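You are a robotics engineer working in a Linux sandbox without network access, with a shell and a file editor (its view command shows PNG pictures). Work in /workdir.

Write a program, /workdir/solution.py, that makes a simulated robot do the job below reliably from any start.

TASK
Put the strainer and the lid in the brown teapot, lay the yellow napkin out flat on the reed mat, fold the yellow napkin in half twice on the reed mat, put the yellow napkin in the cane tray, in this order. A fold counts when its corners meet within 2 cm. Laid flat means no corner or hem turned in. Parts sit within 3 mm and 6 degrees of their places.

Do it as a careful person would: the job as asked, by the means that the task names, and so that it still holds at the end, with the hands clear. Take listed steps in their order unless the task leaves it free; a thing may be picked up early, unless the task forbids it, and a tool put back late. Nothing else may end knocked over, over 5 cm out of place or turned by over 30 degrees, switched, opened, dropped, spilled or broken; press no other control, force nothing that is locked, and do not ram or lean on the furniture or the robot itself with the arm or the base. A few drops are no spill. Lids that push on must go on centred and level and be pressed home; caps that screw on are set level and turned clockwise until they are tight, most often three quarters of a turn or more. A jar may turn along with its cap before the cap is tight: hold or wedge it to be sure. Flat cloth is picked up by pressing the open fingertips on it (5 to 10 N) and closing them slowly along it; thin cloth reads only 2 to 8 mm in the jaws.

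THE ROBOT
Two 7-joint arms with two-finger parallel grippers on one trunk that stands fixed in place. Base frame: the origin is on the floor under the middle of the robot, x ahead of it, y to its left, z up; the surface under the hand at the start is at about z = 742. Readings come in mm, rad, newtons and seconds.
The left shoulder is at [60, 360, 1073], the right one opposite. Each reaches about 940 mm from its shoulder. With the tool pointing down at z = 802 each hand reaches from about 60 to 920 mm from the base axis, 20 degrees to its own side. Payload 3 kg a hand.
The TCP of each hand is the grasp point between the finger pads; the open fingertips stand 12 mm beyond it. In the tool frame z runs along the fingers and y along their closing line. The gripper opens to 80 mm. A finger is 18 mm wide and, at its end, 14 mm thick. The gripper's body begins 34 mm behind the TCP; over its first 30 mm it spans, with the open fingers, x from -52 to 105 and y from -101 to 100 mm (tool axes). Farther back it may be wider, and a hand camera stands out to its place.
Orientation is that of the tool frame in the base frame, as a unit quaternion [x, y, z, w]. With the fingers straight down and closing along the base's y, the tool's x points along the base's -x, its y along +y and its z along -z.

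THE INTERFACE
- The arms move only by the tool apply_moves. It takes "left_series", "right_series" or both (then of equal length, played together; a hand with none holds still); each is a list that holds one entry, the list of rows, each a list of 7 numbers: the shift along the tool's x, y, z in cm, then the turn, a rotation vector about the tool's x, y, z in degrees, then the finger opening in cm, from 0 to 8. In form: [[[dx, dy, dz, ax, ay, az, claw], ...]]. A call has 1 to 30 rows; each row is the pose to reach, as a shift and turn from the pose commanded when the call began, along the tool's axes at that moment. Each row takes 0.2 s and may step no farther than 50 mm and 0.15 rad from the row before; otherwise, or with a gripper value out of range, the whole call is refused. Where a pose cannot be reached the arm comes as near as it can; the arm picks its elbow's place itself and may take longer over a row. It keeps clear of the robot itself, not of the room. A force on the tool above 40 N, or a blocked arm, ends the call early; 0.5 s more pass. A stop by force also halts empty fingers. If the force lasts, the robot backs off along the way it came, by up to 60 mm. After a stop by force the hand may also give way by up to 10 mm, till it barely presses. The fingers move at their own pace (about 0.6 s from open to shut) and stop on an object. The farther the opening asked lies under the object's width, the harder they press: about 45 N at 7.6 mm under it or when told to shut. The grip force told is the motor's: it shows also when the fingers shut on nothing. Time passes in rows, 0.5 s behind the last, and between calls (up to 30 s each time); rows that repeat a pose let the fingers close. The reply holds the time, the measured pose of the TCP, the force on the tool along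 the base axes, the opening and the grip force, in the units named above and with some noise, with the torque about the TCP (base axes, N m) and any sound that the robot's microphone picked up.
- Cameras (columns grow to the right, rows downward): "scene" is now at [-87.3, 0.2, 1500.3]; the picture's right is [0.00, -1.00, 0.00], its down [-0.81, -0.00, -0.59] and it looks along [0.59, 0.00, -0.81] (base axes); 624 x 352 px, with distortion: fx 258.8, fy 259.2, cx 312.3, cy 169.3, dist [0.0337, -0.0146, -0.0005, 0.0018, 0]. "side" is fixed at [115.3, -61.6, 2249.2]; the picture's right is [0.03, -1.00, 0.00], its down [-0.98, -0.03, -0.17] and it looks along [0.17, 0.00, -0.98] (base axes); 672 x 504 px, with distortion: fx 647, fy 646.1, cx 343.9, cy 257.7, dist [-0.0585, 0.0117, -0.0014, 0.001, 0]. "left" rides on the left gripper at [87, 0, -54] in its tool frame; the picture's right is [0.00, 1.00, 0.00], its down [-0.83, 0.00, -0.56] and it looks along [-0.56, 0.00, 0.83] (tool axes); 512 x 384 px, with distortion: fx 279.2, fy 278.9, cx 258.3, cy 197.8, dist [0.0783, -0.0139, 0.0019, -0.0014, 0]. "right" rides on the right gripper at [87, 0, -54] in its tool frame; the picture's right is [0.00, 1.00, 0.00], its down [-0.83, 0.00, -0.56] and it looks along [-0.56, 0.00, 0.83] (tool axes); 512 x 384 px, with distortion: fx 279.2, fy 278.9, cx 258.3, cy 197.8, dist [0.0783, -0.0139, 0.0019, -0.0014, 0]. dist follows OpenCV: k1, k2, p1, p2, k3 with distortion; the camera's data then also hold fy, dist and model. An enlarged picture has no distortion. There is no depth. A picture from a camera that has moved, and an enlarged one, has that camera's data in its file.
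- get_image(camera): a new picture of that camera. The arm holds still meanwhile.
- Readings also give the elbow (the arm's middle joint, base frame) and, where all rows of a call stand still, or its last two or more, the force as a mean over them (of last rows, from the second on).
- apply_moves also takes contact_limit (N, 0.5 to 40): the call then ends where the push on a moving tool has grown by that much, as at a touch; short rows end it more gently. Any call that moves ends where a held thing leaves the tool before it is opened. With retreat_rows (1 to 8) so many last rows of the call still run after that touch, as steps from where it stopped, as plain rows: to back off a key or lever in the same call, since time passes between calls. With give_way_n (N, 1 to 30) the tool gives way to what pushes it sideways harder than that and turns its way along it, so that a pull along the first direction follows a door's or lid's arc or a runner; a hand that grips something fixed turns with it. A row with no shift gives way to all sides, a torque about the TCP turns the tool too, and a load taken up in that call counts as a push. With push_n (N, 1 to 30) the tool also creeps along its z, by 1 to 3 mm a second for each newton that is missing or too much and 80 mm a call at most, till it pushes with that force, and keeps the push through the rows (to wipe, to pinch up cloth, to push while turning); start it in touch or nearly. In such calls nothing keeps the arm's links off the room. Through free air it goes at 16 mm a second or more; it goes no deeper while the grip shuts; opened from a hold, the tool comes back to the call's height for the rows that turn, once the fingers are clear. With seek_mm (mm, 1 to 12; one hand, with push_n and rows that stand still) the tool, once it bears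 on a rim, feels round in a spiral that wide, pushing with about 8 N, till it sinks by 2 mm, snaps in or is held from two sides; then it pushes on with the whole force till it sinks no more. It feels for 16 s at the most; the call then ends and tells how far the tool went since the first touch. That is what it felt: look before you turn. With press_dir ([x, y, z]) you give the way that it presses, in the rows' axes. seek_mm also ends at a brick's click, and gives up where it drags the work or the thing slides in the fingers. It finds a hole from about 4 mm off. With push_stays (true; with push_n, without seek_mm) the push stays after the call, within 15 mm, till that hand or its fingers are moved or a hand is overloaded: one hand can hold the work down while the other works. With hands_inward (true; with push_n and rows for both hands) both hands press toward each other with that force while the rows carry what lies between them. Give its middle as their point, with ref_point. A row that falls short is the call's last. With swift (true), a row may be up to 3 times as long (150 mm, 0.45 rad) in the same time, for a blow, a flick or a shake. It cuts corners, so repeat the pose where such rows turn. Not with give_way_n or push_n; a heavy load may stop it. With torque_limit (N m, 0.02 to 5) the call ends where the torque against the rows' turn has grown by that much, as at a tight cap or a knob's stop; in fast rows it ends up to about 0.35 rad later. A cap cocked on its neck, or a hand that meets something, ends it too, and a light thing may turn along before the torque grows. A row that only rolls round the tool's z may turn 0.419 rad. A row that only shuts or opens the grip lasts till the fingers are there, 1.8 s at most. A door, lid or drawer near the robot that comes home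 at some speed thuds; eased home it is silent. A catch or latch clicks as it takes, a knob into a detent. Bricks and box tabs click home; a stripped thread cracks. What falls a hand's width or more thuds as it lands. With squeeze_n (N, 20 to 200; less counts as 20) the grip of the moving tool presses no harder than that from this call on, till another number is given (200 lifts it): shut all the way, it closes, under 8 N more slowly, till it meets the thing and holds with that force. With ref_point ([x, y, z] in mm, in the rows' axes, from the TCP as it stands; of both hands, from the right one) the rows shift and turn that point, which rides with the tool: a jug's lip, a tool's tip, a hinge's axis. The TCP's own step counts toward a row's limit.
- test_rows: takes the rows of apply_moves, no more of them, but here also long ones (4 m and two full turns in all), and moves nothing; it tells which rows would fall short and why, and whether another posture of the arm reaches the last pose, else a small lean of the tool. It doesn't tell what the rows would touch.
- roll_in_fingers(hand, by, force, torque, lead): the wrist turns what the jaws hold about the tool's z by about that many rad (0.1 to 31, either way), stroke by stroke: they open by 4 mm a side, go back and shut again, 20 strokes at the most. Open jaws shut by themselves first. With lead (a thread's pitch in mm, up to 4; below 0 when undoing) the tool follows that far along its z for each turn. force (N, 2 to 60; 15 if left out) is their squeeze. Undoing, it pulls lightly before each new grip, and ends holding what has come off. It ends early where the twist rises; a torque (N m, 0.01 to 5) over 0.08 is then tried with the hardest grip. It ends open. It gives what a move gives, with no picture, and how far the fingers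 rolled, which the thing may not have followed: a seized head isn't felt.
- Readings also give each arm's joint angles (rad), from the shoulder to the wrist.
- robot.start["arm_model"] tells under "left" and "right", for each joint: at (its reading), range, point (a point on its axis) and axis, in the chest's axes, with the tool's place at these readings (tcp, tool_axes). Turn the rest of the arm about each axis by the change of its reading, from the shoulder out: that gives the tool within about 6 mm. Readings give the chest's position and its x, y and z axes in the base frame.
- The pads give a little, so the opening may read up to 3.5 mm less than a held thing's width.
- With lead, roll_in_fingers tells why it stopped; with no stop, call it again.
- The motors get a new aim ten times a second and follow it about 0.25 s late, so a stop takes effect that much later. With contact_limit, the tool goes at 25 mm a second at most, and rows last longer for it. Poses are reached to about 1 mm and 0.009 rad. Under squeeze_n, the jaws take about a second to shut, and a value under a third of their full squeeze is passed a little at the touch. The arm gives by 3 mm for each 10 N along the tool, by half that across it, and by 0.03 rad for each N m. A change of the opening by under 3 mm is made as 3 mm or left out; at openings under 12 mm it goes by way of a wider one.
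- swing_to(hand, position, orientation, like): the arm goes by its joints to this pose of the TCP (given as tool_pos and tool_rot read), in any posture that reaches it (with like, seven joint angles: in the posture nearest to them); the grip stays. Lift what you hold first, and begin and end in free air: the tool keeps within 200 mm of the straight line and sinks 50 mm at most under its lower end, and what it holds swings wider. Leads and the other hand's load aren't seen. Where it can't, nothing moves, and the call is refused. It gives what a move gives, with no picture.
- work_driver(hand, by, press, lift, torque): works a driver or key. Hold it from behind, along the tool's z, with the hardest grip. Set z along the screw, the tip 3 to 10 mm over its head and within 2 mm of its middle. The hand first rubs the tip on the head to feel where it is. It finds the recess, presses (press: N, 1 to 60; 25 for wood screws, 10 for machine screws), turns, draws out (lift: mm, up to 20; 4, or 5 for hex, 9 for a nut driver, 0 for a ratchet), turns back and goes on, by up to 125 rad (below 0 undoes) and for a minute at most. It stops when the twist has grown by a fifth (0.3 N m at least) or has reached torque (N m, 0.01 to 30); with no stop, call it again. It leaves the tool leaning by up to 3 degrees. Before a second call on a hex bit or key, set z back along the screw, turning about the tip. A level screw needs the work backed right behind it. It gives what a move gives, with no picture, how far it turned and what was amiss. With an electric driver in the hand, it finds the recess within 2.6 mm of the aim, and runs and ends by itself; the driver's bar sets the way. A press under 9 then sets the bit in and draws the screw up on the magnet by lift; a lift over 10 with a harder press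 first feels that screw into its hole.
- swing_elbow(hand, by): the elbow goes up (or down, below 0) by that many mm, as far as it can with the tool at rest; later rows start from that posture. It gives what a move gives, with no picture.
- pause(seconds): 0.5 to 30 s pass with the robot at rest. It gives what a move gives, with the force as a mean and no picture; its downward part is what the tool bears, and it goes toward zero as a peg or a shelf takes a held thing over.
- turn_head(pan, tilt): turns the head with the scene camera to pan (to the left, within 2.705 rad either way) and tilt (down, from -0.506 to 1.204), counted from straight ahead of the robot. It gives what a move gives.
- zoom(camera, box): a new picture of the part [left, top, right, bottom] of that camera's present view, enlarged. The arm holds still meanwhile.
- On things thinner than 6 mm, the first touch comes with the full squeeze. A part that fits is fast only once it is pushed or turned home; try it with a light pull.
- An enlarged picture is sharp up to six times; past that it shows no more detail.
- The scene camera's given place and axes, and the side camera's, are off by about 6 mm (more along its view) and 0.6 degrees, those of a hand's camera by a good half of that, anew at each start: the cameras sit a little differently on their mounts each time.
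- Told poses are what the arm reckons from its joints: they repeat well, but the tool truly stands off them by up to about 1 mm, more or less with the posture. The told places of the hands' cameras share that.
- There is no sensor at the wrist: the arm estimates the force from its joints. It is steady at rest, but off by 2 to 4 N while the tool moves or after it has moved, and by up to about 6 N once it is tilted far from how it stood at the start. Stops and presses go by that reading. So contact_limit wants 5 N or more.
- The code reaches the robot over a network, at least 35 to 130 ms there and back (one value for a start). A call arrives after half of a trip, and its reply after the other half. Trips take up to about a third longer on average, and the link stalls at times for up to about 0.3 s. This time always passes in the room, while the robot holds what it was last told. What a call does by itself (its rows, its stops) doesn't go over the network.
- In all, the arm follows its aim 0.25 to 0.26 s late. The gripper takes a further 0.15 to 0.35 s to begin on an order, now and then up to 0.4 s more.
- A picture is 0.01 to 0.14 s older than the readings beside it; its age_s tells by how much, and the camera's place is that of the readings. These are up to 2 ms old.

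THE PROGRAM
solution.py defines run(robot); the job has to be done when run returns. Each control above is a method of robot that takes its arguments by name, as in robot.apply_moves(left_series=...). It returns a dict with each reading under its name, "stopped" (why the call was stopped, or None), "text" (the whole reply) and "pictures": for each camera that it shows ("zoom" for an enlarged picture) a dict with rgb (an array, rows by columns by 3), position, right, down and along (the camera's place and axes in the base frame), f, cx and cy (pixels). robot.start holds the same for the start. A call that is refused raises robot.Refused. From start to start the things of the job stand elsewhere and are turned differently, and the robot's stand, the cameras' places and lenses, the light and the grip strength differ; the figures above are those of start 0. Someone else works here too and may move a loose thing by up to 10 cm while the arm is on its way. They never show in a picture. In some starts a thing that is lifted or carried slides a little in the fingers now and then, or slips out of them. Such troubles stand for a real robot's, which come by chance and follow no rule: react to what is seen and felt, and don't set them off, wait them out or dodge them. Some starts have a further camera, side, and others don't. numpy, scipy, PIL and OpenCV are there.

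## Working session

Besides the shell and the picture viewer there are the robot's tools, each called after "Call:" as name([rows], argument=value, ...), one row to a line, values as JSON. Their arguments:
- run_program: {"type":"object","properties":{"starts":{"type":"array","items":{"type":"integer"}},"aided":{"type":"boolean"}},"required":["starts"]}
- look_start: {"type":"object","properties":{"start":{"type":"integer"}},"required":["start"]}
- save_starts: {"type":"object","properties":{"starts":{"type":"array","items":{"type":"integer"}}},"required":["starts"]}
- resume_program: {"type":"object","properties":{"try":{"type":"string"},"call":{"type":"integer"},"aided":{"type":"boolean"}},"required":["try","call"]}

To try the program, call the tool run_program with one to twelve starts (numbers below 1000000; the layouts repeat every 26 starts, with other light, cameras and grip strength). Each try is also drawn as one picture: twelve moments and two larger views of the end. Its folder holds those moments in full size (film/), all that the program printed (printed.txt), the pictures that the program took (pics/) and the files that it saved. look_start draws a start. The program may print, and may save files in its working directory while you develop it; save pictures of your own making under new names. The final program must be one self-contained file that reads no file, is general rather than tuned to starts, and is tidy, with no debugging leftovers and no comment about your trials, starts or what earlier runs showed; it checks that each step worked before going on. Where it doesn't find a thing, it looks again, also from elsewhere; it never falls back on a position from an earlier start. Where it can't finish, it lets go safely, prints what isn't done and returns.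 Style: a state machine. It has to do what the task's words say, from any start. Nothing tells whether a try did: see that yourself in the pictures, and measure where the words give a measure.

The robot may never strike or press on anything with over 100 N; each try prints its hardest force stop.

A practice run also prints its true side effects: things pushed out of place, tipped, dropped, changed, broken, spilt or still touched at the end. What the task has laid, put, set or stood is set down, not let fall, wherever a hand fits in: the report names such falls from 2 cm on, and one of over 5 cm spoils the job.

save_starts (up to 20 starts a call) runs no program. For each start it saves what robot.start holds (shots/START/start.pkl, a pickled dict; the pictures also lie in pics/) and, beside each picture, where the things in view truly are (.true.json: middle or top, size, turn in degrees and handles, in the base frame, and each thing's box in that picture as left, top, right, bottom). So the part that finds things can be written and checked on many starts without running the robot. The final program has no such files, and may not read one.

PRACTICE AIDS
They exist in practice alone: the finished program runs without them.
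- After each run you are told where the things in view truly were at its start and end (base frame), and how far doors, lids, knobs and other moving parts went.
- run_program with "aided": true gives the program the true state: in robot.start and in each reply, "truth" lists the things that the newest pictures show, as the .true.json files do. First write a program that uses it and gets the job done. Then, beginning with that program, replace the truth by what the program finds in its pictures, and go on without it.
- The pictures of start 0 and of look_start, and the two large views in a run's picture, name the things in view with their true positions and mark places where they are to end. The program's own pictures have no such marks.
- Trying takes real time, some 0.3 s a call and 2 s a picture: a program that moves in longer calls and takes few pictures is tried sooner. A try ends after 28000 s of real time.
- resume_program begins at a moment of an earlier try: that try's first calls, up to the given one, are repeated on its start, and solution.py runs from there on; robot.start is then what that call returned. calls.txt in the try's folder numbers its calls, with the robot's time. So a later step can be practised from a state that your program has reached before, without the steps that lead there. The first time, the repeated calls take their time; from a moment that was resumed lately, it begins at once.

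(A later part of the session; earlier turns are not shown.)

```bash
cd /workdir; cat dev/p_cloth.py
```

```text
# ---------------------------------------------------------------- laying the napkin out

CLOTH = 1.5               # mm that one layer stands over the surface
MOST_TILT = 24.0          # beyond it the gripper's body would meet the table
PINCH = 44.0              # opening from which the fingers gather one layer
# Where and how a hand stands on the cloth; out points to the corner that it gathers, if any.
Grip = namedtuple("Grip", "spot yaw tilt claw out", defaults=(PINCH, np.zeros(2)))
# An end of a stretch of edge to hang the napkin by: a "corner", a "tip" or a point of a "hem".
End = namedtuple("End", "point kind")
# The two hands in a line through the middle, this far apart, with the fingers tilted toward each other
# (alike, or left and right); dip lowers the nearer finger of each.
Pair = namedtuple("Pair", "middle angle span tilt dip", defaults=(0.0,))


def moved(pair, by):
    return pair._replace(middle=pair.middle + by)


def blend(first, second, share):
    return Pair(*(a + share * (b - a) for a, b in zip(first, second)))


class ClothWork:
    """What the hands do with cloth."""

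    def see_napkin(self):
        for place in self.table.places(self.napkin_at):
            for _ in range(3):
                hand = self.eyes.go_over(at(place, MAT_Z))
                napkin = self.table.napkin_in(self.eyes.close_up(hand, at(place, MAT_Z), 250), place, 280)
                if not napkin.found:
                    break
                place = self.napkin_at = napkin.middle
                if napkin.whole:
                    return napkin
        raise Stuck("the napkin was not found")

    def work_place(self, room=42):
        """The part of the mat that both hands reach best, no farther than room from its middle."""
        return np.clip([560.0, 0.0], self.table.mat - (room, 0), self.table.mat + room)

    def tilt_to_reach(self, hand, spot, yaw, wanted=0):
        tilts = sorted(range(-40, 21, 2), key=lambda tilt: abs(tilt - wanted))
        return max(tilts, key=lambda tilt: min(self.arms.spare(hand, at(spot, 755), tool(yaw, tilt)), 0))

    def touch(self, grip, above=0.0):
        """The TCP with the fingertips that far above one layer of cloth."""
        return at(grip.spot, self.table.floor(grip.spot) + CLOTH + fingertip_drop(tool(grip.yaw, grip.tilt), 0) + above)

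    def approach(self, grips):
        """The ways from free air down to just above the cloth."""
        gap = grips["left"].spot - grips["right"].spot if len(grips) == 2 else np.zeros(2)
        apart = at(unit(gap), 0) * np.clip(340 - np.linalg.norm(gap), 0, 200) / 2
        ways = {}
        for hand, grip in grips.items():
            rotation, high = tool(grip.yaw, grip.tilt), self.touch(grip, 135) + SIDE[hand] * apart
            ways[hand] = [To(high, self.arms.leaned(hand, high, rotation), grip.claw),
                          To(self.touch(grip, 28), rotation), To(self.touch(grip, 4), step=12)]
        return ways

    def possible(self, ways):
        """True if the ways have room and the arms can go them."""
        return all(self.table.has_room(p, r) for poses in self.arms.trace(ways).values() for p, r, _ in poses) \
            and self.arms.clear(ways)

    def press(self, grips):
        """Presses the fingertips lightly on the cloth and tells at what heights they bear."""
        self.arms.move({h: [To(self.touch(grip, -2), step=3)] for h, grip in grips.items()})
        return {h: self.arms.pose(h)[0][2] for h in grips}

    def lift(self, ways, **options):
        """Slack cloth can feel as if it had left the fingers, so a stopped first lift is taken up again."""
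        return self.arms.move(ways, **options) or self.arms.move(ways, **options)

    def pinch(self, grips):
        """Gathers the top layer at the grips and lifts it a little. True if every hand has cloth."""
        arms = self.arms
        if not arms.move(self.approach(grips)):
            return False
        z = {h: bearing - 1.1 - 1.5 * min(self.misses, 2) for h, bearing in self.press(grips).items()}
        arms.move({h: [To(at(g.spot, z[h]), claw=0.0), To(at(g.spot - g.out * g.claw / 2, z[h]), step=12)] for h, g in grips.items()})
        arms.move({h: [To()] for h in grips})
        self.lift({h: [To(at(arms.aim[h][0], z[h] + 40), step=14)] for h in grips})
        self.misses = 0 if all(arms.opening(h) > 0.8 for h in grips) else self.misses + 1
        return not self.misses

    def put_down(self, hands):
        """Lowers whatever cloth the hands have and lets it go."""
        arms = self.arms
        hands = [h for h in hands if arms.claw[h] == 0]
        if hands:
            spots = {h: arms.aim[h][0][:2] for h in hands}
            arms.move({h: [To(at(p, self.table.floor(p) + 26 + 14 * self.table.in_tray(p, 30)), step=35)] for h, p in spots.items()})
            arms.move({h: [To(claw=PINCH), To()] for h in hands})
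            self.napkin_at = np.mean(list(spots.values()), 0)

    def stop(self, hand, spot, rotation, above, claw, step):
        """A stop with the fingertips that far above what the cloth lies on."""
        z = self.table.floor(spot) + above
        rotation = self.arms.leaned(hand, at(spot, z + FINGERTIP), rotation, 8)
        return To(at(spot - FINGERTIP * rotation[:2, 2], z + fingertip_drop(rotation, claw)), rotation, float(claw), step)

    def pair_stop(self, pair, above, claw=0.0, step=35.0):
        stops = {}
        for hand, least in zip(HANDS, np.broadcast_to(pair.tilt, 2)):
            spot, yaw = pair.middle + SIDE[hand] * along(pair.angle) * pair.span / 2, pair.angle + 90 + 90 * SIDE[hand]
            tilt = max(np.arange(least, MOST_TILT + 1, 2), key=lambda t: min(self.arms.spare(hand, at(spot, 755), tool(yaw, t)), -8))
            stops[hand] = self.stop(hand, spot, turn(at(along(pair.angle), 0), -pair.dip) @ tool(yaw, tilt), above, claw, step)
        return stops

    def pair_approach(self, pair, claw):
        """The stops from free air down to just above the cloth."""
        return [self.pair_stop(pair._replace(span=340), 125, claw, 45), self.pair_stop(pair, 80, claw, 45),
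                self.pair_stop(pair, 32, claw), self.pair_stop(pair, 6, claw, 14)]

    @staticmethod
    def joined(stops, hands=HANDS):
        return {hand: [stop[hand] for stop in stops] for hand in hands}

    def slide_ways(self, middle, angle, by, turn_by, step):
        """The ways to slide the napkin under both hands, pressed on it about that middle; None if there are none."""
        for span, tilt in ((215, 0), (175, 8), (135, 14)):
            pair = Pair(middle + along(angle) * (215 - span) / 2 * (turn_by == 0), angle, span, tilt)
            end = pair._replace(middle=pair.middle + by, angle=angle + turn_by)
            pairs = [blend(pair, end, share) for share in np.linspace(0, 1, 3 + int(abs(turn_by) / 15))]
            stops = self.pair_approach(pair, 14.0) + [self.pair_stop(pair, -0.4, 14.0, 3)]
            stops += [self.pair_stop(p, -0.4, 14.0, step) for p in pairs[1:]] + [self.pair_stop(pairs[-1], 30, 14.0, 15)]
            if self.possible(self.joined(stops)):
                return self.joined(stops)
        return None

    def slide(self, middle, angle, by, turn_by=0.0, step=14.0):
        ways = self.slide_ways(middle, angle, by, turn_by, step)
        if ways is None or not self.arms.move(ways):
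            return False
        self.napkin_at = self.napkin_at + by
        return True


class SpreadStates(ClothWork):
    """The napkin is hung by one point or by a stretch of its edge and drawn out onto the mat."""

    def spread(self):
        self.undo("lay the napkin out flat")
        self.napkin = self.see_napkin()
        return self.smooth if self.napkin.area > 0.84 * NAPKIN ** 2 else self.choose_hanging

    def choose_hanging(self):
        self.count("spreading the napkin", 30)
        napkin = self.napkin
        self.cures[:] = 0
        self.stalls = 0 if napkin.area > self.widest + 2500 else self.stalls + 1
        self.widest = max(self.widest, napkin.area)
        if self.held and self.stalls < 4 or napkin.area > 0.45 * NAPKIN ** 2 and self.stalls == 0:
            for _, first, second in sorted(self.stretches(napkin), key=lambda found: -found[0])[:7]:
                for grips, ways, ends in self.lay_plans(napkin, first, second):
                    if self.possible({h: way + ways[h] for h, way in self.approach(grips).items()}):
                        self.plan = grips, ways, ends
                        return self.lay
        self.stalls, self.widest = 0, 0.0
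        return self.drag

    def drag(self):
        """Hangs the napkin by one corner and draws it out lengthwise, so that further corners show."""
        arms, napkin, table = self.arms, self.napkin, self.table
        corners = [c for c in napkin.corners if c.checked > 0.04 and not self.was_held(c.tip)]
        tips = sorted(napkin.edge[napkin.tips()], key=lambda p: -dist(p, napkin.middle) + self.chance.normal(0, 12))
        spots = [(c.tip, c.inward) for c in sorted(corners, key=lambda c: -c.checked)] + [(p, napkin.inward(p)) for p in tips]
        for tip, inward in spots:
            spot = tip + (28 + 12 * min(self.misses, 3)) * inward
            hand = HANDS[int(arms.spare("left", at(spot, 755), tool(0)) < -30)]
            start = np.array([min(self.work_place()[0], 600), max(table.mat[1] - 150, -230 if hand == "left" else -500)])
            path = [at(start + (0, y), z) for y, z in ((0, 1140), (110, 1070), (260, 900), (370, 790), (430, 761))]
            yaw, last = min(((heading(inward) + 90 + k, k) for k in (0, 180)), key=lambda y: max(
                abs(arms.roll(hand, spot, y[0])), abs(arms.roll(hand, path[0], y[1])), abs(arms.roll(hand, path[-1], y[1]))))
            grip = Grip(spot, yaw, self.tilt_to_reach(hand, spot, yaw))
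            if not table.has_room(self.touch(grip), tool(yaw, grip.tilt)):
                continue
            aside = self.eyes.parked(other(hand), max((spot, path[0], path[-1]), key=lambda p: -SIDE[hand] * p[1]))
            arms.travel({hand: self.approach({hand: grip})[hand][0], other(hand): aside})
            way = [To(p, arms.leaned(hand, p, tool(y))) for p, y in zip([at(spot, 980)] + path, [yaw] + 5 * [last])]
            laid = self.pinch({hand: grip}) and arms.move({hand: way[:2]}, rest=2) and arms.move({hand: way[2:]})
            self.put_down([hand])
            if laid:
                self.napkin_at, self.held = start + (0, 240), [start + (0, 440)]
            return self.spread
        raise Stuck("the napkin lies where no hand can take it")

    def was_held(self, point):
        return any(dist(point, held) < 60 for held in self.held)

    def stretches(self, napkin):
        """Stretches of edge to hang the napkin by, with the cloth to their left, as (merit, end, end)."""
        edge, count, hems = napkin.edge, len(napkin.edge), napkin.hems()
        corners = [c for c in napkin.corners if c.checked > 0.045]
        ends = [End(c.tip, "corner") for c in corners]
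        ends += [End(p, "tip") for p in edge[napkin.tips()] if all(dist(p, c.tip) > 30 for c in corners)]
        pairs = [(a, b) for a in ends for b in ends if 185 < dist(a.point, b.point) < 335]
        for corner in corners:
            for leg, order in zip(corner.legs, (1, -1)):
                if len(leg) > 140:
                    pairs.append((End(corner.tip, "corner"), End(leg[np.clip(len(leg) - 30, 130, 235)], "hem"))[::order])
        for a, b in pairs:
            length, off = dist(a.point, b.point), (edge - a.point) @ across(unit(b.point - a.point))
            i, j = (np.linalg.norm(edge - end.point, axis=1).argmin() for end in (a, b))
            between = (i + np.arange((j - i) % count)) % count
            if off[between].min() < -28 or off.max() < 70 or len(between) > 1.5 * length:
                continue
            held = sum(self.was_held(end.point) for end in (a, b))
            merit = 170 * hems[between].mean() + sum({"corner": 55, "hem": 35, "tip": 0}[end.kind] for end in (a, b))
            merit += -0.45 * abs(length - 285) + off.min().clip(-60) + 0.1 * off.max() + (0, 10, -200)[held]
            yield merit + self.chance.normal(0, 1 + 18 * self.stalls), a, b

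    def lay_plans(self, napkin, first, second):
        """The ways to take this stretch with both hands and lay it, the handiest first."""
        direction = unit(second.point - first.point)
        inward, spots = across(direction), []
        for end, toward in ((first, direction), (second, -direction)):
            spots.append((end.point + {"corner": 21 * (toward + inward), "hem": 16 * inward,
                                       "tip": 24 * napkin.inward(end.point)}[end.kind], end.kind, -unit(toward + inward)))
        options = []
        for left, right in (spots, spots[::-1]):
            angle = 90 + wrap(heading(left[0] - right[0]) - 90)
            far = np.sign(inward @ along(angle - 90))
            for wanted in (0, 14) if dist(left[0], right[0]) > 200 else (14, 20):
                grips = {}
                for hand, (spot, kind, out) in zip(HANDS, (left, right)):
                    yaw = angle - 90 - SIDE[hand] * (90 + 45 * far * (kind != "hem"))
                    grips[hand] = Grip(spot, yaw, self.tilt_to_reach(hand, spot, yaw, wanted), PINCH, out * (kind == "corner"))
                if abs(angle - 90) < 112:
                    options.append((abs(angle - 90) + wanted, grips, far, wanted))
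        for _, grips, far, wanted in sorted(options, key=lambda option: option[0]):
            yield (grips, *self.lay_ways(grips, far, wanted))

    def lay_ways(self, grips, far, tilt):
        """From the grips up to the hang and down onto the mat; far tells on which side the cloth trails."""
        left, right = (grips[h].spot - grips[h].out * PINCH / 2 for h in HANDS)
        angle, span, place = 90 + wrap(heading(left - right) - 90), dist(left, right), self.work_place()
        depth = 35.0 if any(g.out.any() for g in grips.values()) else 18.0
        hang, x_end = MAT_Z + NAPKIN - depth, place[0] - far * (NAPKIN / 2 - depth)
        x_start = np.clip(place[0] + 220 * far, 310, 810)
        turns = np.linspace([*(left + right) / 2, MAT_Z + 160, angle], [x_start, place[1], MAT_Z + 345, 90], 5)
        stops = [(v[:3], v[3], 49.0) for v in turns] + [(np.array([x, place[1], z]), 90, step) for x, z, step in (
            (x_start, hang + 22, 20), (x_start - 90 * far, hang - 40, 38), (x_end + 110 * far, MAT_Z + 90, 38),
            (x_end + 40 * far, MAT_Z + 30, 38))]
        ways, ends = {}, {}
        for hand, grip in grips.items():
            yaw, spot = grip.yaw - angle + 90, np.array([x_end, place[1] + SIDE[hand] * span / 2])
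            ends[hand] = end = Grip(spot, yaw, self.tilt_to_reach(hand, spot, yaw, tilt), PINCH, turn(UP, 90 - angle)[:2, :2] @ grip.out)
            points = [(middle + SIDE[hand] * at(along(a), 0) * span / 2, a, step) for middle, a, step in stops]
            ways[hand] = [To(p, self.arms.leaned(hand, p, tool(a - 90 + yaw, tilt)), step=step) for p, a, step in points]
            ways[hand].append(To(self.touch(end, 3), tool(yaw, end.tilt), step=15))
        return ways, ends

    def lay(self):
        arms, (grips, ways, ends) = self.arms, self.plan
        self.held = [grip.spot for grip in grips.values()]
        if not (self.pinch(grips) and arms.move(ways)):
            self.put_down(HANDS)
            return self.spread
        z = self.press(ends)
        arms.move({h: [To(at(g.spot, z[h] - (0.8 if g.out.any() else -3)), claw=PINCH + 8),
                       To(at(g.spot + g.out * (PINCH / 2 + 4), z[h] - (0.8 if g.out.any() else -3)), step=9)] for h, g in ends.items()})
        self.napkin_at, self.held = self.work_place(), [g.spot + 30 * g.out for g in ends.values()]
        return self.spread

    def smooth(self):
        """Works on the worst corner or hem until the napkin lies flat, square and well within the mat."""
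        self.count("smoothing the napkin", 80)
        flaws, tries = self.napkin.flaws(), self.tries["smoothing the napkin"]
        leeway = np.minimum(1.5 * self.cures + tries / 6, 1.5 + tries / 25 + np.arange(8) % 2)
        excess = np.array([flaw.size for flaw in flaws]) - leeway
        self.quad, self.worst = np.array([flaw.point for flaw in flaws[::2]]), int(excess.argmax())
        self.flaw = flaws[self.worst]
        astray = not self.table.on_mat(self.quad, min(tries / 3 - 2, 6)).all() or dist(self.quad.mean(0), self.work_place()) > 70
        slack = self.slackest()[0] - 1.5 * self.tries["drawing the napkin taut"]
        if tries % 13 == 0 and max(excess.max(), slack) > 3:
            return self.lay_again
        if slack > 18 and not astray:
            return self.tauten if self.tries["drawing the napkin taut"] < 2 else self.lay_again
        if excess.max() > 0:
            cures = (self.iron, self.comb) if self.flaw.size < 5 + 4 * (self.worst % 2) else (self.comb, self.iron)
            cure = (*cures, *cures, self.lay_again)[self.cures[self.worst]]
            return self.centre if astray and cure == self.iron else cure
        if astray:
            return self.centre
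        if slack > 0:
            return self.tauten
        self.done("lay the napkin out flat")
        return self.fold_once

    def slackest(self):
        """By how many mm the side or diagonal that is most amiss is too short, and the corners at its ends."""
        quad = self.quad
        sides = [(NAPKIN - 6 - dist(quad[k], quad[k - 1]), [k, k - 1]) for k in range(4)]
        diagonals = [((dist(*quad[1 - k::2]) - dist(*quad[k::2])) / 2 - 3, [k + 2, k]) for k in range(2)]
        return max(sides + diagonals)

    def tauten(self):
        """Draws those two corners apart, a little too far, since the cloth springs back."""
        self.count("drawing the napkin taut", 20)
        slack, ends = self.slackest()
        spots = [corner + 40 * unit(self.quad.mean(0) - corner) for corner in self.quad[ends]]
        for left, right in sorted((spots, spots[::-1]), key=lambda hands: hands[1][1] - hands[0][1]):
            pair = Pair((left + right) / 2, 90 + wrap(heading(left - right) - 90), dist(left, right), 0)
            wide = pair._replace(span=pair.span + slack + 13)
            ways = self.joined(self.pair_approach(pair, 14.0) + [self.pair_stop(p, -1, 14.0, 3) for p in (pair, wide)]
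                               + [self.pair_stop(wide, 30, 14.0, 10)])
            if self.possible(ways):
                self.arms.move(ways)
                break
        return self.spread

    def lay_again(self):
        """Has the napkin hung by the corners that lie well."""
        self.held, self.stalls, self.widest = [self.flaw.point] * 2, 0, 0.0
        del self.tries["drawing the napkin taut"]
        return self.choose_hanging

    def crosswise(self):
        """The heading of the line from the napkin's right side to its left."""
        return heading(self.quad[2:].sum(0) - self.quad[:2].sum(0))

    def centre(self):
        """Draws the napkin by its leading end to where it is worked on."""
        middle, angle = self.quad.mean(0), self.crosswise()
        by, forward = self.work_place() - middle, along(angle - 90)
        lead = 85 * forward * (unit(by) @ forward)
        drawn = abs(90 - angle) > 10 and self.slide(middle + lead, angle, by + turn(UP, 90 - angle)[:2, :2] @ lead - lead, 90 - angle) \
            or self.slide(middle + lead, angle, by) or self.slide(middle, 90.0, by)
        return self.spread if drawn else self.lay_again

    def comb(self):
        """Slides the flawed end past the mat's edge, to be drawn back over it, which opens what is tucked under."""
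        flaw, middle, angle = self.flaw, self.quad.mean(0), self.crosswise()
        sign = np.sign(flaw.outward[0])
        edge = self.table.mat[0] + sign * (MAT_HALF + 36 + 2 * np.clip(flaw.size, 0, 34))
        by = np.array([edge - flaw.point[0], self.work_place()[1] - middle[1]])
        if abs(flaw.outward[0]) < 0.4 or not self.slide(middle + 25 * sign * along(angle - 90), angle, by, step=25):
            return self.turn_round
        self.quad = self.quad + by
        self.cures[self.worst] += 1
        self.arms.travel({h: To(self.arms.raised(h, SAFE_HEIGHT)) for h in HANDS})
        return self.centre

    def turn_round(self):
        """Turns the napkin a quarter, so that the flaw comes to the near end."""
        middle, quarter = self.quad.mean(0), int(np.sign(self.flaw.outward[1]))
        by = 90 * quarter + 90 - self.crosswise()
        if self.flaw.outward[0] > -0.4 and any(
                self.slide(middle, angle - by / 2, self.work_place() - middle, by) for angle in (90, 105, 75)):
            self.cures = np.roll(self.cures, 2 * quarter)
        else:
            self.cures[self.worst] += 1
        return self.spread

    def iron(self):
        """One hand holds the napkin down while the other strokes the flaw outward."""
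        arms, (point, direction, _) = self.arms, self.flaw
        start = point - direction * min(2 * dist(point, self.napkin.nearest(point)) + 55, 130)
        end, angle = point + 18 * direction, heading(direction)
        inward = unit(self.napkin.middle - start - 60 * direction)
        for hand, distance in product(HANDS[::1 if direction[1] > 0 else -1], (175, 200) if self.worst % 2 else (185, 230, 270)):
            anchor = start + distance * inward
            grips = {hand: Grip(start, angle + 180, min(self.tilt_to_reach(hand, p, angle + 180) for p in (start, end)), 0.0),
                     other(hand): Grip(anchor, angle, self.tilt_to_reach(other(hand), anchor, angle))}
            ways = self.approach(grips)
            finish = {hand: [To(self.touch(grips[hand]._replace(spot=end)))], other(hand): []}
            if self.possible({h: ways[h] + finish[h] for h in HANDS}):
                if arms.move(ways):
                    z = self.press(grips)[hand] + (1.1 if self.cures[self.worst] < 2 else 0.3)
                    arms.move({other(hand): [To(self.touch(grips[other(hand)], -4.5))],
                               hand: [To(at(start, z + 1)), To(at(start, z)), To(at(end, z), step=14), To(at(end, z + 25), claw=14.0)]})
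                break
        self.cures[self.worst] += 1
        return self.spread
```

```bash
cd /workdir; cat dev/p_outline.py dev/p_eyes.py
```

```text
# ---------------------------------------------------------------- seeing the napkin

NAPKIN = 290.0
HEM_INSET = 28.0          # mm between a hem and the check line beside it
CHECK = 58.7              # mm from one check line to the next
# Where the edge should be, the way out from there, and by how many mm it falls shorter than a flat edge may.
Flaw = namedtuple("Flaw", "point outward size")


def tint(rgb):
    """Red over green and green over blue, as logarithms: shading drops out of both."""
    light = np.log(rgb + 4)
    return light[..., :2] - light[..., 1:]


def disc(radius):
    return cv2.getStructuringElement(cv2.MORPH_ELLIPSE, (2 * int(radius) + 1,) * 2)


def line_through(points):
    """A point of the line that fits best, and its direction from the first point to the last."""
    middle = points.mean(0)
    direction = np.linalg.svd(points - middle, full_matrices=False)[2][0]
    return middle, direction * np.sign(direction @ (points[-1] - points[0]))


def crossing(one, other):
    (p, d), (q, e) = one, other
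    return p + d * ((q - p) @ across(e)) / (d @ across(e))


class Corner:
    """A tip of the outline with the two stretches of edge that leave it, one point a millimetre."""

    def __init__(self, tip, legs, directions, checked):
        self.tip, self.legs, self.directions, self.checked = tip, legs, directions, checked
        self.inward = unit(directions[0] + directions[1])


class Outline:
    """The napkin in a plan: its edge (one point a millimetre, anticlockwise), check lines and corners."""

    def __init__(self, plan, on_cane):
        self.plan = plan
        red, yellow = np.moveaxis(cv2.GaussianBlur(tint(plan.rgb), (0, 0), 0.7), -1, 0)
        pure = ((yellow > np.where(on_cane, 0.66, 0.56)) & (red > 0.03) & (red < 0.25) & plan.seen).astype(np.uint8)
        pure = cv2.morphologyEx(pure, cv2.MORPH_OPEN, disc(2 / plan.scale))
        cloth = np.where(on_cane, yellow > 0.58, (yellow + 2 * red > 0.55) & (yellow > 0.22))
        cloth &= plan.seen & (cv2.dilate(pure, disc(9 / plan.scale)) > 0)
        cloth = cv2.morphologyEx(cloth.astype(np.uint8), cv2.MORPH_CLOSE, disc(2 / plan.scale))
        rims = cv2.findContours(cloth, cv2.RETR_EXTERNAL, cv2.CHAIN_APPROX_NONE)[0]
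        rim = max(rims, key=cv2.contourArea, default=None)
        self.area = 0.0 if rim is None else cv2.contourArea(rim) * plan.scale ** 2
        self.found = self.area > 3000
        if not self.found:
            return
        self.mask = cv2.drawContours(np.zeros_like(cloth), [rim], -1, 1, -1)
        self.whole = bool(cv2.erode(plan.seen.astype(np.uint8), disc(3), borderValue=0)[self.mask > 0].all())
        self.middle = plan.points(np.argwhere(self.mask)[:, ::-1]).mean(0)
        self.lines = ((red - np.median(red[self.mask > 0])) * cv2.erode(self.mask, disc(2))).astype(np.float32)
        edge = gaussian_filter1d(plan.points(rim[:, 0]), 1.5, axis=0, mode="wrap")
        if cv2.contourArea(edge.astype(np.float32), True) < 0:
            edge = edge[::-1]
        edge = np.r_[edge, edge[:1]]
        walked = np.r_[0, np.cumsum(np.linalg.norm(np.diff(edge, axis=0), axis=1))]
        self.edge = np.stack([np.interp(np.arange(int(walked[-1])), walked, c) for c in edge.T], -1)
        self.corners = self.find_corners()

    def sample(self, image, points):
        uv = self.plan.pixels(points).astype(np.float32).reshape(-1, np.shape(points)[-2], 2)
        return cv2.remap(image, uv[..., 0], uv[..., 1], cv2.INTER_LINEAR).reshape(np.shape(points)[:-1])

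    def bends(self, reach):
        """The turn of the edge at each point, in degrees; positive where it juts out."""
        ahead, behind = np.roll(self.edge, -reach, 0) - self.edge, self.edge - np.roll(self.edge, reach, 0)
        return wrap(np.degrees(np.arctan2(ahead[:, 1], ahead[:, 0]) - np.arctan2(behind[:, 1], behind[:, 0])))

    def line_beside(self, start, direction, inward, length):
        """How plainly a check line runs beside this stretch of edge, as it does beside a hem."""
        steps, depths = np.arange(5.0, length, 2), np.arange(10, 46)
        best, inset = 0.0, 0
        for slant in np.linspace(-0.12, 0.12, 5):
            deep = depths[:, None] + slant * (steps - steps.mean())
            strips = [self.sample(self.lines, start + steps[:, None] * direction + (deep + shift)[..., None] * inward)
                      for shift in (-7, 0, 7)]
            crest = np.percentile(strips[1], 25, axis=1) - np.maximum(*(np.median(s, axis=1) for s in strips[::2]))
            if crest.max() > best:
                best, inset = crest.max(), depths[crest.argmax()]
        return best * np.interp(abs(inset - HEM_INSET), (5, 12), (1, 0))

    def find_corners(self):
        count, sharp, gentle = len(self.edge), self.bends(16), np.abs(self.bends(18))
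        corners = []
        for i in np.flatnonzero((sharp > 45) & (sharp >= maximum_filter1d(sharp, 31, mode="wrap"))):
            legs, lines = [], []
            for sign in (1, -1):
                index = (i + sign * np.arange(min(300, count // 2))) % count
                kink = gentle[index] * (np.arange(len(index)) > 26)
                first = int(np.argmax(kink > 24)) if (kink > 24).any() else len(index) - 1
                legs.append(self.edge[index[:first + int(np.argmax(kink[first:first + 22])) + 1]])
                lines.append(line_through(legs[-1][5:45]))
            directions = [line[1] for line in lines]
            square = abs(directions[0] @ directions[1]) < 0.35
            tip = crossing(*lines) if square else self.edge[i]
            checked = min(self.line_beside(tip, directions[k], directions[1 - k], min(len(legs[k]), 55)) for k in (0, 1))
            corners.append(Corner(tip, legs, directions, checked if square and dist(tip, self.edge[i]) < 10 else 0.0))
        return corners

    def tips(self):
        """The places on the edge where it juts out."""
        bends = self.bends(30)
        return np.flatnonzero((bends > 22) & (bends >= maximum_filter1d(bends, 41, mode="wrap")))

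    def hems(self):
        """For each point of the edge, whether it runs straight with a check line beside it."""
        count, straight = len(self.edge), np.abs(self.bends(24)) < 28
        plain = np.zeros(count, bool)
        for i in np.flatnonzero(straight)[::8]:
            index = np.arange(i - 22, i + 23) % count
            middle, direction = line_through(self.edge[index])
            plain[index] |= self.line_beside(middle - 25 * direction, direction, across(direction), 46) > 0.045
        return plain

    def box(self):
        """The middle of the smallest rectangle round it, and its short and long side as vectors."""
        points = cv2.boxPoints(cv2.minAreaRect(self.edge.astype(np.float32))).astype(float)
        return (points.mean(0), *sorted([points[1] - points[0], points[2] - points[1]], key=np.linalg.norm))

    def quad(self):
        """The four corners that the sides point to, anticlockwise, whatever became of the tips."""
        box = cv2.boxPoints(cv2.minAreaRect(self.edge.astype(np.float32))).astype(float)
        box = box[np.argsort([heading(p - self.middle) for p in box])]
        for _ in range(3):
            sides = []
            for a, b in zip(box, np.roll(box, -1, 0)):
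                direction = unit(b - a)
                share, off = (self.edge - a) @ direction / dist(a, b), (self.edge - a) @ across(direction)
                near = (np.abs(share - 0.5) < 0.33) & (np.abs(off) < 45)
                sides.append(line_through(self.edge[near][np.argsort(share[near])]) if near.sum() > 20 else (a, direction))
            box = np.array([crossing(sides[k - 1], sides[k]) for k in range(4)])
        return box

    def lengthwise(self):
        """Its corners as near right, far right, far left and near left, with a long side leading from the first."""
        quads = [np.roll(self.quad(), k, 0) for k in range(4)]
        quad = max(quads, key=lambda q: (dist(q[0], q[1]) > 0.75 * NAPKIN, q[1, 0] - q[0, 0]))
        tips = [min((c.tip for c in self.corners), key=lambda tip: dist(tip, p), default=p) for p in quad]
        return np.array([tip if dist(tip, p) < 16 else p for tip, p in zip(tips, quad)])

    def hem_course(self, a, b):
        """Where the hem from a to b should run, going by the check line beside it, and by how much the edge falls short."""
        direction, steps, depths = unit(b - a), np.arange(-9.0, dist(a, b) + 9, 3), np.arange(-25.0, 60)
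        probes = a + steps[:, None, None] * direction + depths[:, None] * across(direction)
        lines = median_filter(self.sample(self.lines, probes), (9, 1)) * (np.abs(depths - HEM_INSET) < 19)
        powers, weights = np.vander(steps / NAPKIN - 0.5, 4), lines.max(1).clip(0, 0.08) * 12
        fit = least_squares(lambda c: np.r_[weights * (powers @ c - depths[lines.argmax(1)]), c[:3] / 40],
                            [0, 0, 0, HEM_INSET], loss="cauchy", f_scale=2.0)
        margins = powers @ fit.x - depths[(self.sample(self.mask, probes) | (depths > 58)).argmax(1)]
        inset = np.clip(np.percentile(margins, 75), HEM_INSET - 3, HEM_INSET + 3)
        course = a + steps[:, None] * direction + (powers @ fit.x - inset)[:, None] * across(direction)
        return course, inset - margins * (np.median(weights) > 0.3)

    def flaws(self):
        """What is amiss at each corner (near right, far right, far left, near left) and along the hem after it."""
        quad = self.quad()
        quad = np.roll(quad, -int(np.argmin(quad.sum(1))), 0)
        courses, shortfalls = zip(*(self.hem_course(a, b) for a, b in zip(quad, np.roll(quad, -1, 0))))
        quad = np.array([crossing(line_through(courses[k - 1][-8:]), line_through(courses[k][:8])) for k in range(4)])
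        missing = [max(-cv2.pointPolygonTest(self.edge.astype(np.float32), p.tolist(), True), 0) for p in quad]
        flaws = []
        for k, (corner, course) in enumerate(zip(quad, courses)):
            ends = k, (k + 1) % 4
            clear = np.all([(course - quad[i]) @ unit(quad[j] - quad[i]) > 15 + 1.5 * missing[i] for i, j in (ends, ends[::-1])], 0)
            shortfall = gaussian_filter1d(shortfalls[k], 1.0) * clear
            blunt = self.bends(11)[np.linalg.norm(self.edge - corner, axis=1) < missing[k] + 14].max(initial=0) < 60
            flaws.append(Flaw(corner, unit(corner - self.middle), missing[k] - (8 if blunt else 10)))
            flaws.append(Flaw(course[shortfall.argmax()], -across(unit(course[-1] - course[0])), shortfall.max() - 10))
        return flaws

    def top_hem(self, corner, direction, inward):
        """The top layer's hem that leaves this corner, going by the two check lines beside it, and how unbroken they are."""
        steps, depths, found = np.arange(22.0, 124, 2), np.arange(5.0, 140), []
        for slant in np.linspace(-0.24, 0.24, 17):
            strip = self.sample(self.lines, corner + steps[:, None] * direction + (depths[:, None] + slant * steps)[..., None] * inward)
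            crest = strip - np.minimum(np.roll(strip, 7, 0), np.roll(strip, -7, 0))
            plain = np.percentile(maximum_filter1d(crest, 5, axis=0), 12, axis=1)
            both = np.minimum(plain[:65], maximum_filter1d(plain, 9)[round(CHECK):][:65])
            best = int(np.argmax(both + np.mean(strip[:65], 1)))
            found.append((both[best] + np.mean(strip[best]), both[best], depths[best], slant))
        _, plain, depth, slant = max(found)
        return (corner + (depth - HEM_INSET) * inward, unit(direction + slant * inward)), plain

    def side_toward(self, direction):
        """The side of its box that points most nearly this way, as a vector."""
        return max((sign * side for side in self.box()[1:] for sign in (1, -1)), key=lambda side: unit(side) @ direction)

    def gap(self, first, second, height):
        """How far apart the corners lie where these two sides begin; the top layer stands this high."""
        corner, first, second = self.box()[0] - (first + second) / 2, unit(first), unit(second)
        hems, plain = zip(self.top_hem(corner, first, second), self.top_hem(corner, second, first))
        tips = [self.edge[np.argmin(self.edge @ way)] for way in (first + 0.4 * second, second + 0.4 * first)]
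        tips.append(self.plan.lifted(crossing(*hems), height))
        return max(dist(a, b) for a in tips for b in tips) if min(plain) > 0.045 else np.inf

    def inward(self, tip):
        return unit(self.edge[np.linalg.norm(self.edge - tip, axis=1) < 40].mean(0) - tip)

    def nearest(self, point):
        return self.edge[np.argmin(np.linalg.norm(self.edge - point, axis=1))]


# ---------------------------------------------------------------- the table and what stands on it

TABLE_Z, MAT_Z, TRAY_Z, TRAY_RIM_Z = 740.0, 742.0, 745.0, 760.0
MAT_HALF = 220.0
TRAY_SIZE = np.array([360.0, 220.0])
MAT = rectangle(np.full(2, 2 * MAT_HALF), blueness)
TRAY = rectangle(TRAY_SIZE, blueness)

# A round thing shows an edge this high over its foot, and is brown or not at the probe's radius.
Round = namedtuple("Round", "edge height probe brown")
MOUTH = Round(circle(26.2, brightness), 77.0, 30.0, True)
SEATED_LID = Round(circle(30.3, darkness), 9.0, 21.0, True)
KNOB = Round(circle(6.0, not_brown), 33.0, 14.0, True)
# A part is gripped this high over its foot, from this opening to this width; seated, its foot is at this z.
Part = namedtuple("Part", "name look height grip claw width seat")
STRAINER = Part("strainer", Round(circle(23.0, brightness), 55.0, 26.0, False), 57.0, 53.0, 80.0, 57.8, 780.0)
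LID = Part("lid", Round(circle(30.3, not_brown), 9.0, 21.0, True), 33.0, 30.5, 50.0, 17.0, 830.0)


def find_round(view, thing, near, half, floor, apart_from=None, least=0.45):
    """The foot of the round thing within half of near, or None; floor gives the height under a place."""
    plan = Plan(view, near, half + 36, floor(near) + thing.height, max(half / 220, 0.7))
    score = match(plan, thing.edge)
    if apart_from is not None:
        score[np.linalg.norm(plan.grid - apart_from, axis=-1) < 70] = 0
    for _ in range(4):
        spot, matched = best_place(plan, score)
        score[np.linalg.norm(plan.grid - spot, axis=-1) < 15] = 0
        middle, fitted = fit_circle(view, thing.edge, at(spot, floor(spot) + thing.height), 0.1)
        ring = np.c_[middle[:2] + thing.probe * thing.edge.normals, np.full(len(thing.edge.normals), middle[2])]
        uv = np.clip(view.pixels(ring), 0, view.size - 1).astype(int)
        brown = np.percentile(not_brown(view.rgb[uv[:, 1], uv[:, 0]]), 30) < -0.2
        if (matched + fitted) / 2 > least and brown == thing.brown:
            return middle - thing.height * UP
    return None


class Eyes:
    """Takes the hand cameras over the table and corrects their pictures."""

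    SIGHT_LINE = unit([-0.46, 0.0, 0.89])  # in the tool frame, through a part of the picture clear of the fingers

    def __init__(self, arms):
        self.arms = arms
        self.errors = {camera: np.zeros(6) for camera in (*HANDS, "scene")}
        self.gains = {camera: np.ones(3) for camera in self.errors}  # they make the mat look grey
        self.lens, self.mount = {}, {}
        for hand in HANDS:
            position, rotation = arms.pose(hand)
            self.lens[hand] = lens = View(arms.robot.start["pictures"][hand])
            self.mount[hand] = (lens.position - position) @ rotation, lens.axes @ rotation

    def view(self, camera):
        picture = self.arms.call("get_image", camera=camera)["pictures"][camera]
        return View(picture, self.gains[camera]).remounted(self.errors[camera])

    def close_up(self, hand, middle, half):
        """An enlarged view of the square about the middle."""
        position, rotation = self.arms.pose(hand)
        lens = copy.copy(self.lens[hand])
        lens.position, lens.axes = position + rotation @ self.mount[hand][0], self.mount[hand][1] @ rotation.T
        uv = np.clip(lens.pixels(middle + half * np.array([[1, 1, 0], [1, -1, 0], [-1, 1, 0], [-1, -1, 0]])), 0, lens.size)
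        if np.ptp(uv, axis=0).min() < 40:
            return self.view(hand)
        reply = self.arms.call("zoom", camera=hand, box=[int(v) for v in (*uv.min(0), *uv.max(0))])
        return View(reply["pictures"]["zoom"], self.gains[hand]).remounted(self.errors[hand])

    def station(self, hand, target, yaw, distance):
        """The pose from which the camera looks at the target as steeply as the arm allows."""
        hinge = at(-across(along(self.arms.bearing(hand, target))), 0)
        stops = []
        for lean in sorted(range(-24, 49, 3), key=abs):
            rotation = turn(hinge, lean) @ tool(yaw, -27)
            stops.append(To(target - rotation @ (self.mount[hand][0] + distance * self.SIGHT_LINE), rotation, 80.0))
        return min(stops, key=lambda stop: max(abs(self.arms.spare(hand, *stop[:2]) - 125), 110))

    def parked(self, hand, clear_of):
        """A pose on the hand's own side, well away from that place."""
        return To(np.array([600.0, SIDE[hand] * max(440, SIDE[hand] * clear_of[1] + 430), 960.0]), tool(-30 * SIDE[hand]), 80.0)

    def go_over(self, target, hand=None, yaw=0.0, distance=430.0):
        """Brings a camera over the target and tells whose it is."""
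        hand = hand or HANDS[int(target[1] < -30)]
        stop = self.station(hand, target, yaw, distance)
        self.arms.travel({hand: stop, other(hand): self.parked(other(hand), stop.position)})
        return hand


class Stuck(Exception):
    """The job cannot go on."""


class Table:
    """Where the mat, the tray and the teapot are."""

    def __init__(self, arms, eyes):
        self.arms, self.eyes = arms, eyes
        self.mat = self.tray = self.pot = None
        self.tray_yaw = 0.0

    def find_mat(self):
        """Finds the mat, and by its edges and its colour sets the hand cameras right."""
        yaws = range(-12, 13, 3)
        for pan, tilt in ((None, None), (0.0, 0.85), (-0.4, 0.75), (0.4, 0.75)):
            if pan is not None:
                self.arms.travel({h: self.eyes.parked(h, [0, 250 * SIDE[h]]) for h in HANDS})
                self.arms.call("turn_head", pan=pan, tilt=tilt)
            middle, _, share = find_rectangle(self.eyes.view("scene"), MAT, at([650, 0], MAT_Z), np.array([550, 750]), yaws)
            if share < 0.55:
                continue
            views = [(h, self.eyes.view(self.eyes.go_over(middle, h, yaw)))
                     for h, yaw in (("right", 0), ("right", 90), ("left", -90), ("left", 0))]
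            middle, yaw, _ = find_rectangle(views[0][1], MAT, middle, 320, yaws)
            self.mat, errors, share = calibrate(views, MAT, middle, yaw)
            if share > 0.8:
                self.eyes.errors.update(errors)
                for hand, view in views:
                    plan = Plan(view, self.mat, 200, MAT_Z, 4.0)
                    red, yellow = np.median(tint(plan.rgb[plan.seen]), 0)
                    self.eyes.gains[hand] = np.exp([-red, 0.0, yellow])
                return
        raise Stuck("the reed mat was not found")

    def find_tray(self):
        """Finds the cane tray beside the mat, and the teapot by its mouth or by what is in it."""
        for shift, yaw in (((0, -350), 90), ((-30, -350), 0), ((-70, -480), 0)):
            near = at(self.mat + shift, TRAY_RIM_Z)
            view = self.eyes.view(self.eyes.go_over(near, "right", yaw))
            middle, self.tray_yaw, share = find_rectangle(view, TRAY, near, 330, range(-30, 31, 3))
            self.tray = middle[:2]
            pot = self.pot_in(view, self.tray, 300)
            self.pot = self.pot if pot is None else pot
            if share > 0.4 and self.pot is not None:
                return
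        raise Stuck("the cane tray with the teapot was not found")

    def pot_in(self, view, near, half):
        for thing, z in ((STRAINER.look, STRAINER.seat), (MOUTH, TRAY_Z)):
            foot = find_round(view, thing, near, half, lambda _: z)
            if foot is not None:
                return foot[:2]
        return None

    def in_tray(self, points, margin=0.0):
        local = (np.asarray(points)[..., :2] - self.tray) @ turn(UP, self.tray_yaw)[:2, :2]
        return (np.abs(local) < TRAY_SIZE / 2 + margin).all(-1)

    def on_mat(self, points, margin=0.0):
        return (np.abs(np.asarray(points)[..., :2] - self.mat) < MAT_HALF + margin).all(-1)

    def floor(self, spot):
        return MAT_Z if self.on_mat(spot, 8) else TRAY_Z if self.in_tray(spot) else TABLE_Z

    def has_room(self, position, rotation):
        """True if the gripper's body keeps clear of the table and the teapot."""
        lowest = position[2] + min(rotation[2] @ (x, y, -34) for x, wide in ((-52, 101), (52, 101), (100, 30)) for y in (-wide, wide))
        x, y, _ = (at(self.pot, position[2] + 34) - position) @ rotation
        return lowest > MAT_Z and np.hypot(max(-52 - x, x - 105, 0), max(abs(y) - 101, 0)) >= np.interp(lowest, (830, 850, 875), (98, 45, 0))

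    def places(self, first):
        """Where to look for a thing: where it was last, then all over the table."""
        shifts = ((70, 340), (0, 0), (0, -350), (250, 300), (-100, 430), (250, -100))
        return ([] if first is None else [first[:2]]) + [self.mat + shift for shift in shifts]

    def napkin_in(self, view, near, half, scale=1.0):
        plan = Plan(view, near, half, self.floor(near) + 1, scale)
        return Outline(plan, self.in_tray(plan.grid, 12))
```

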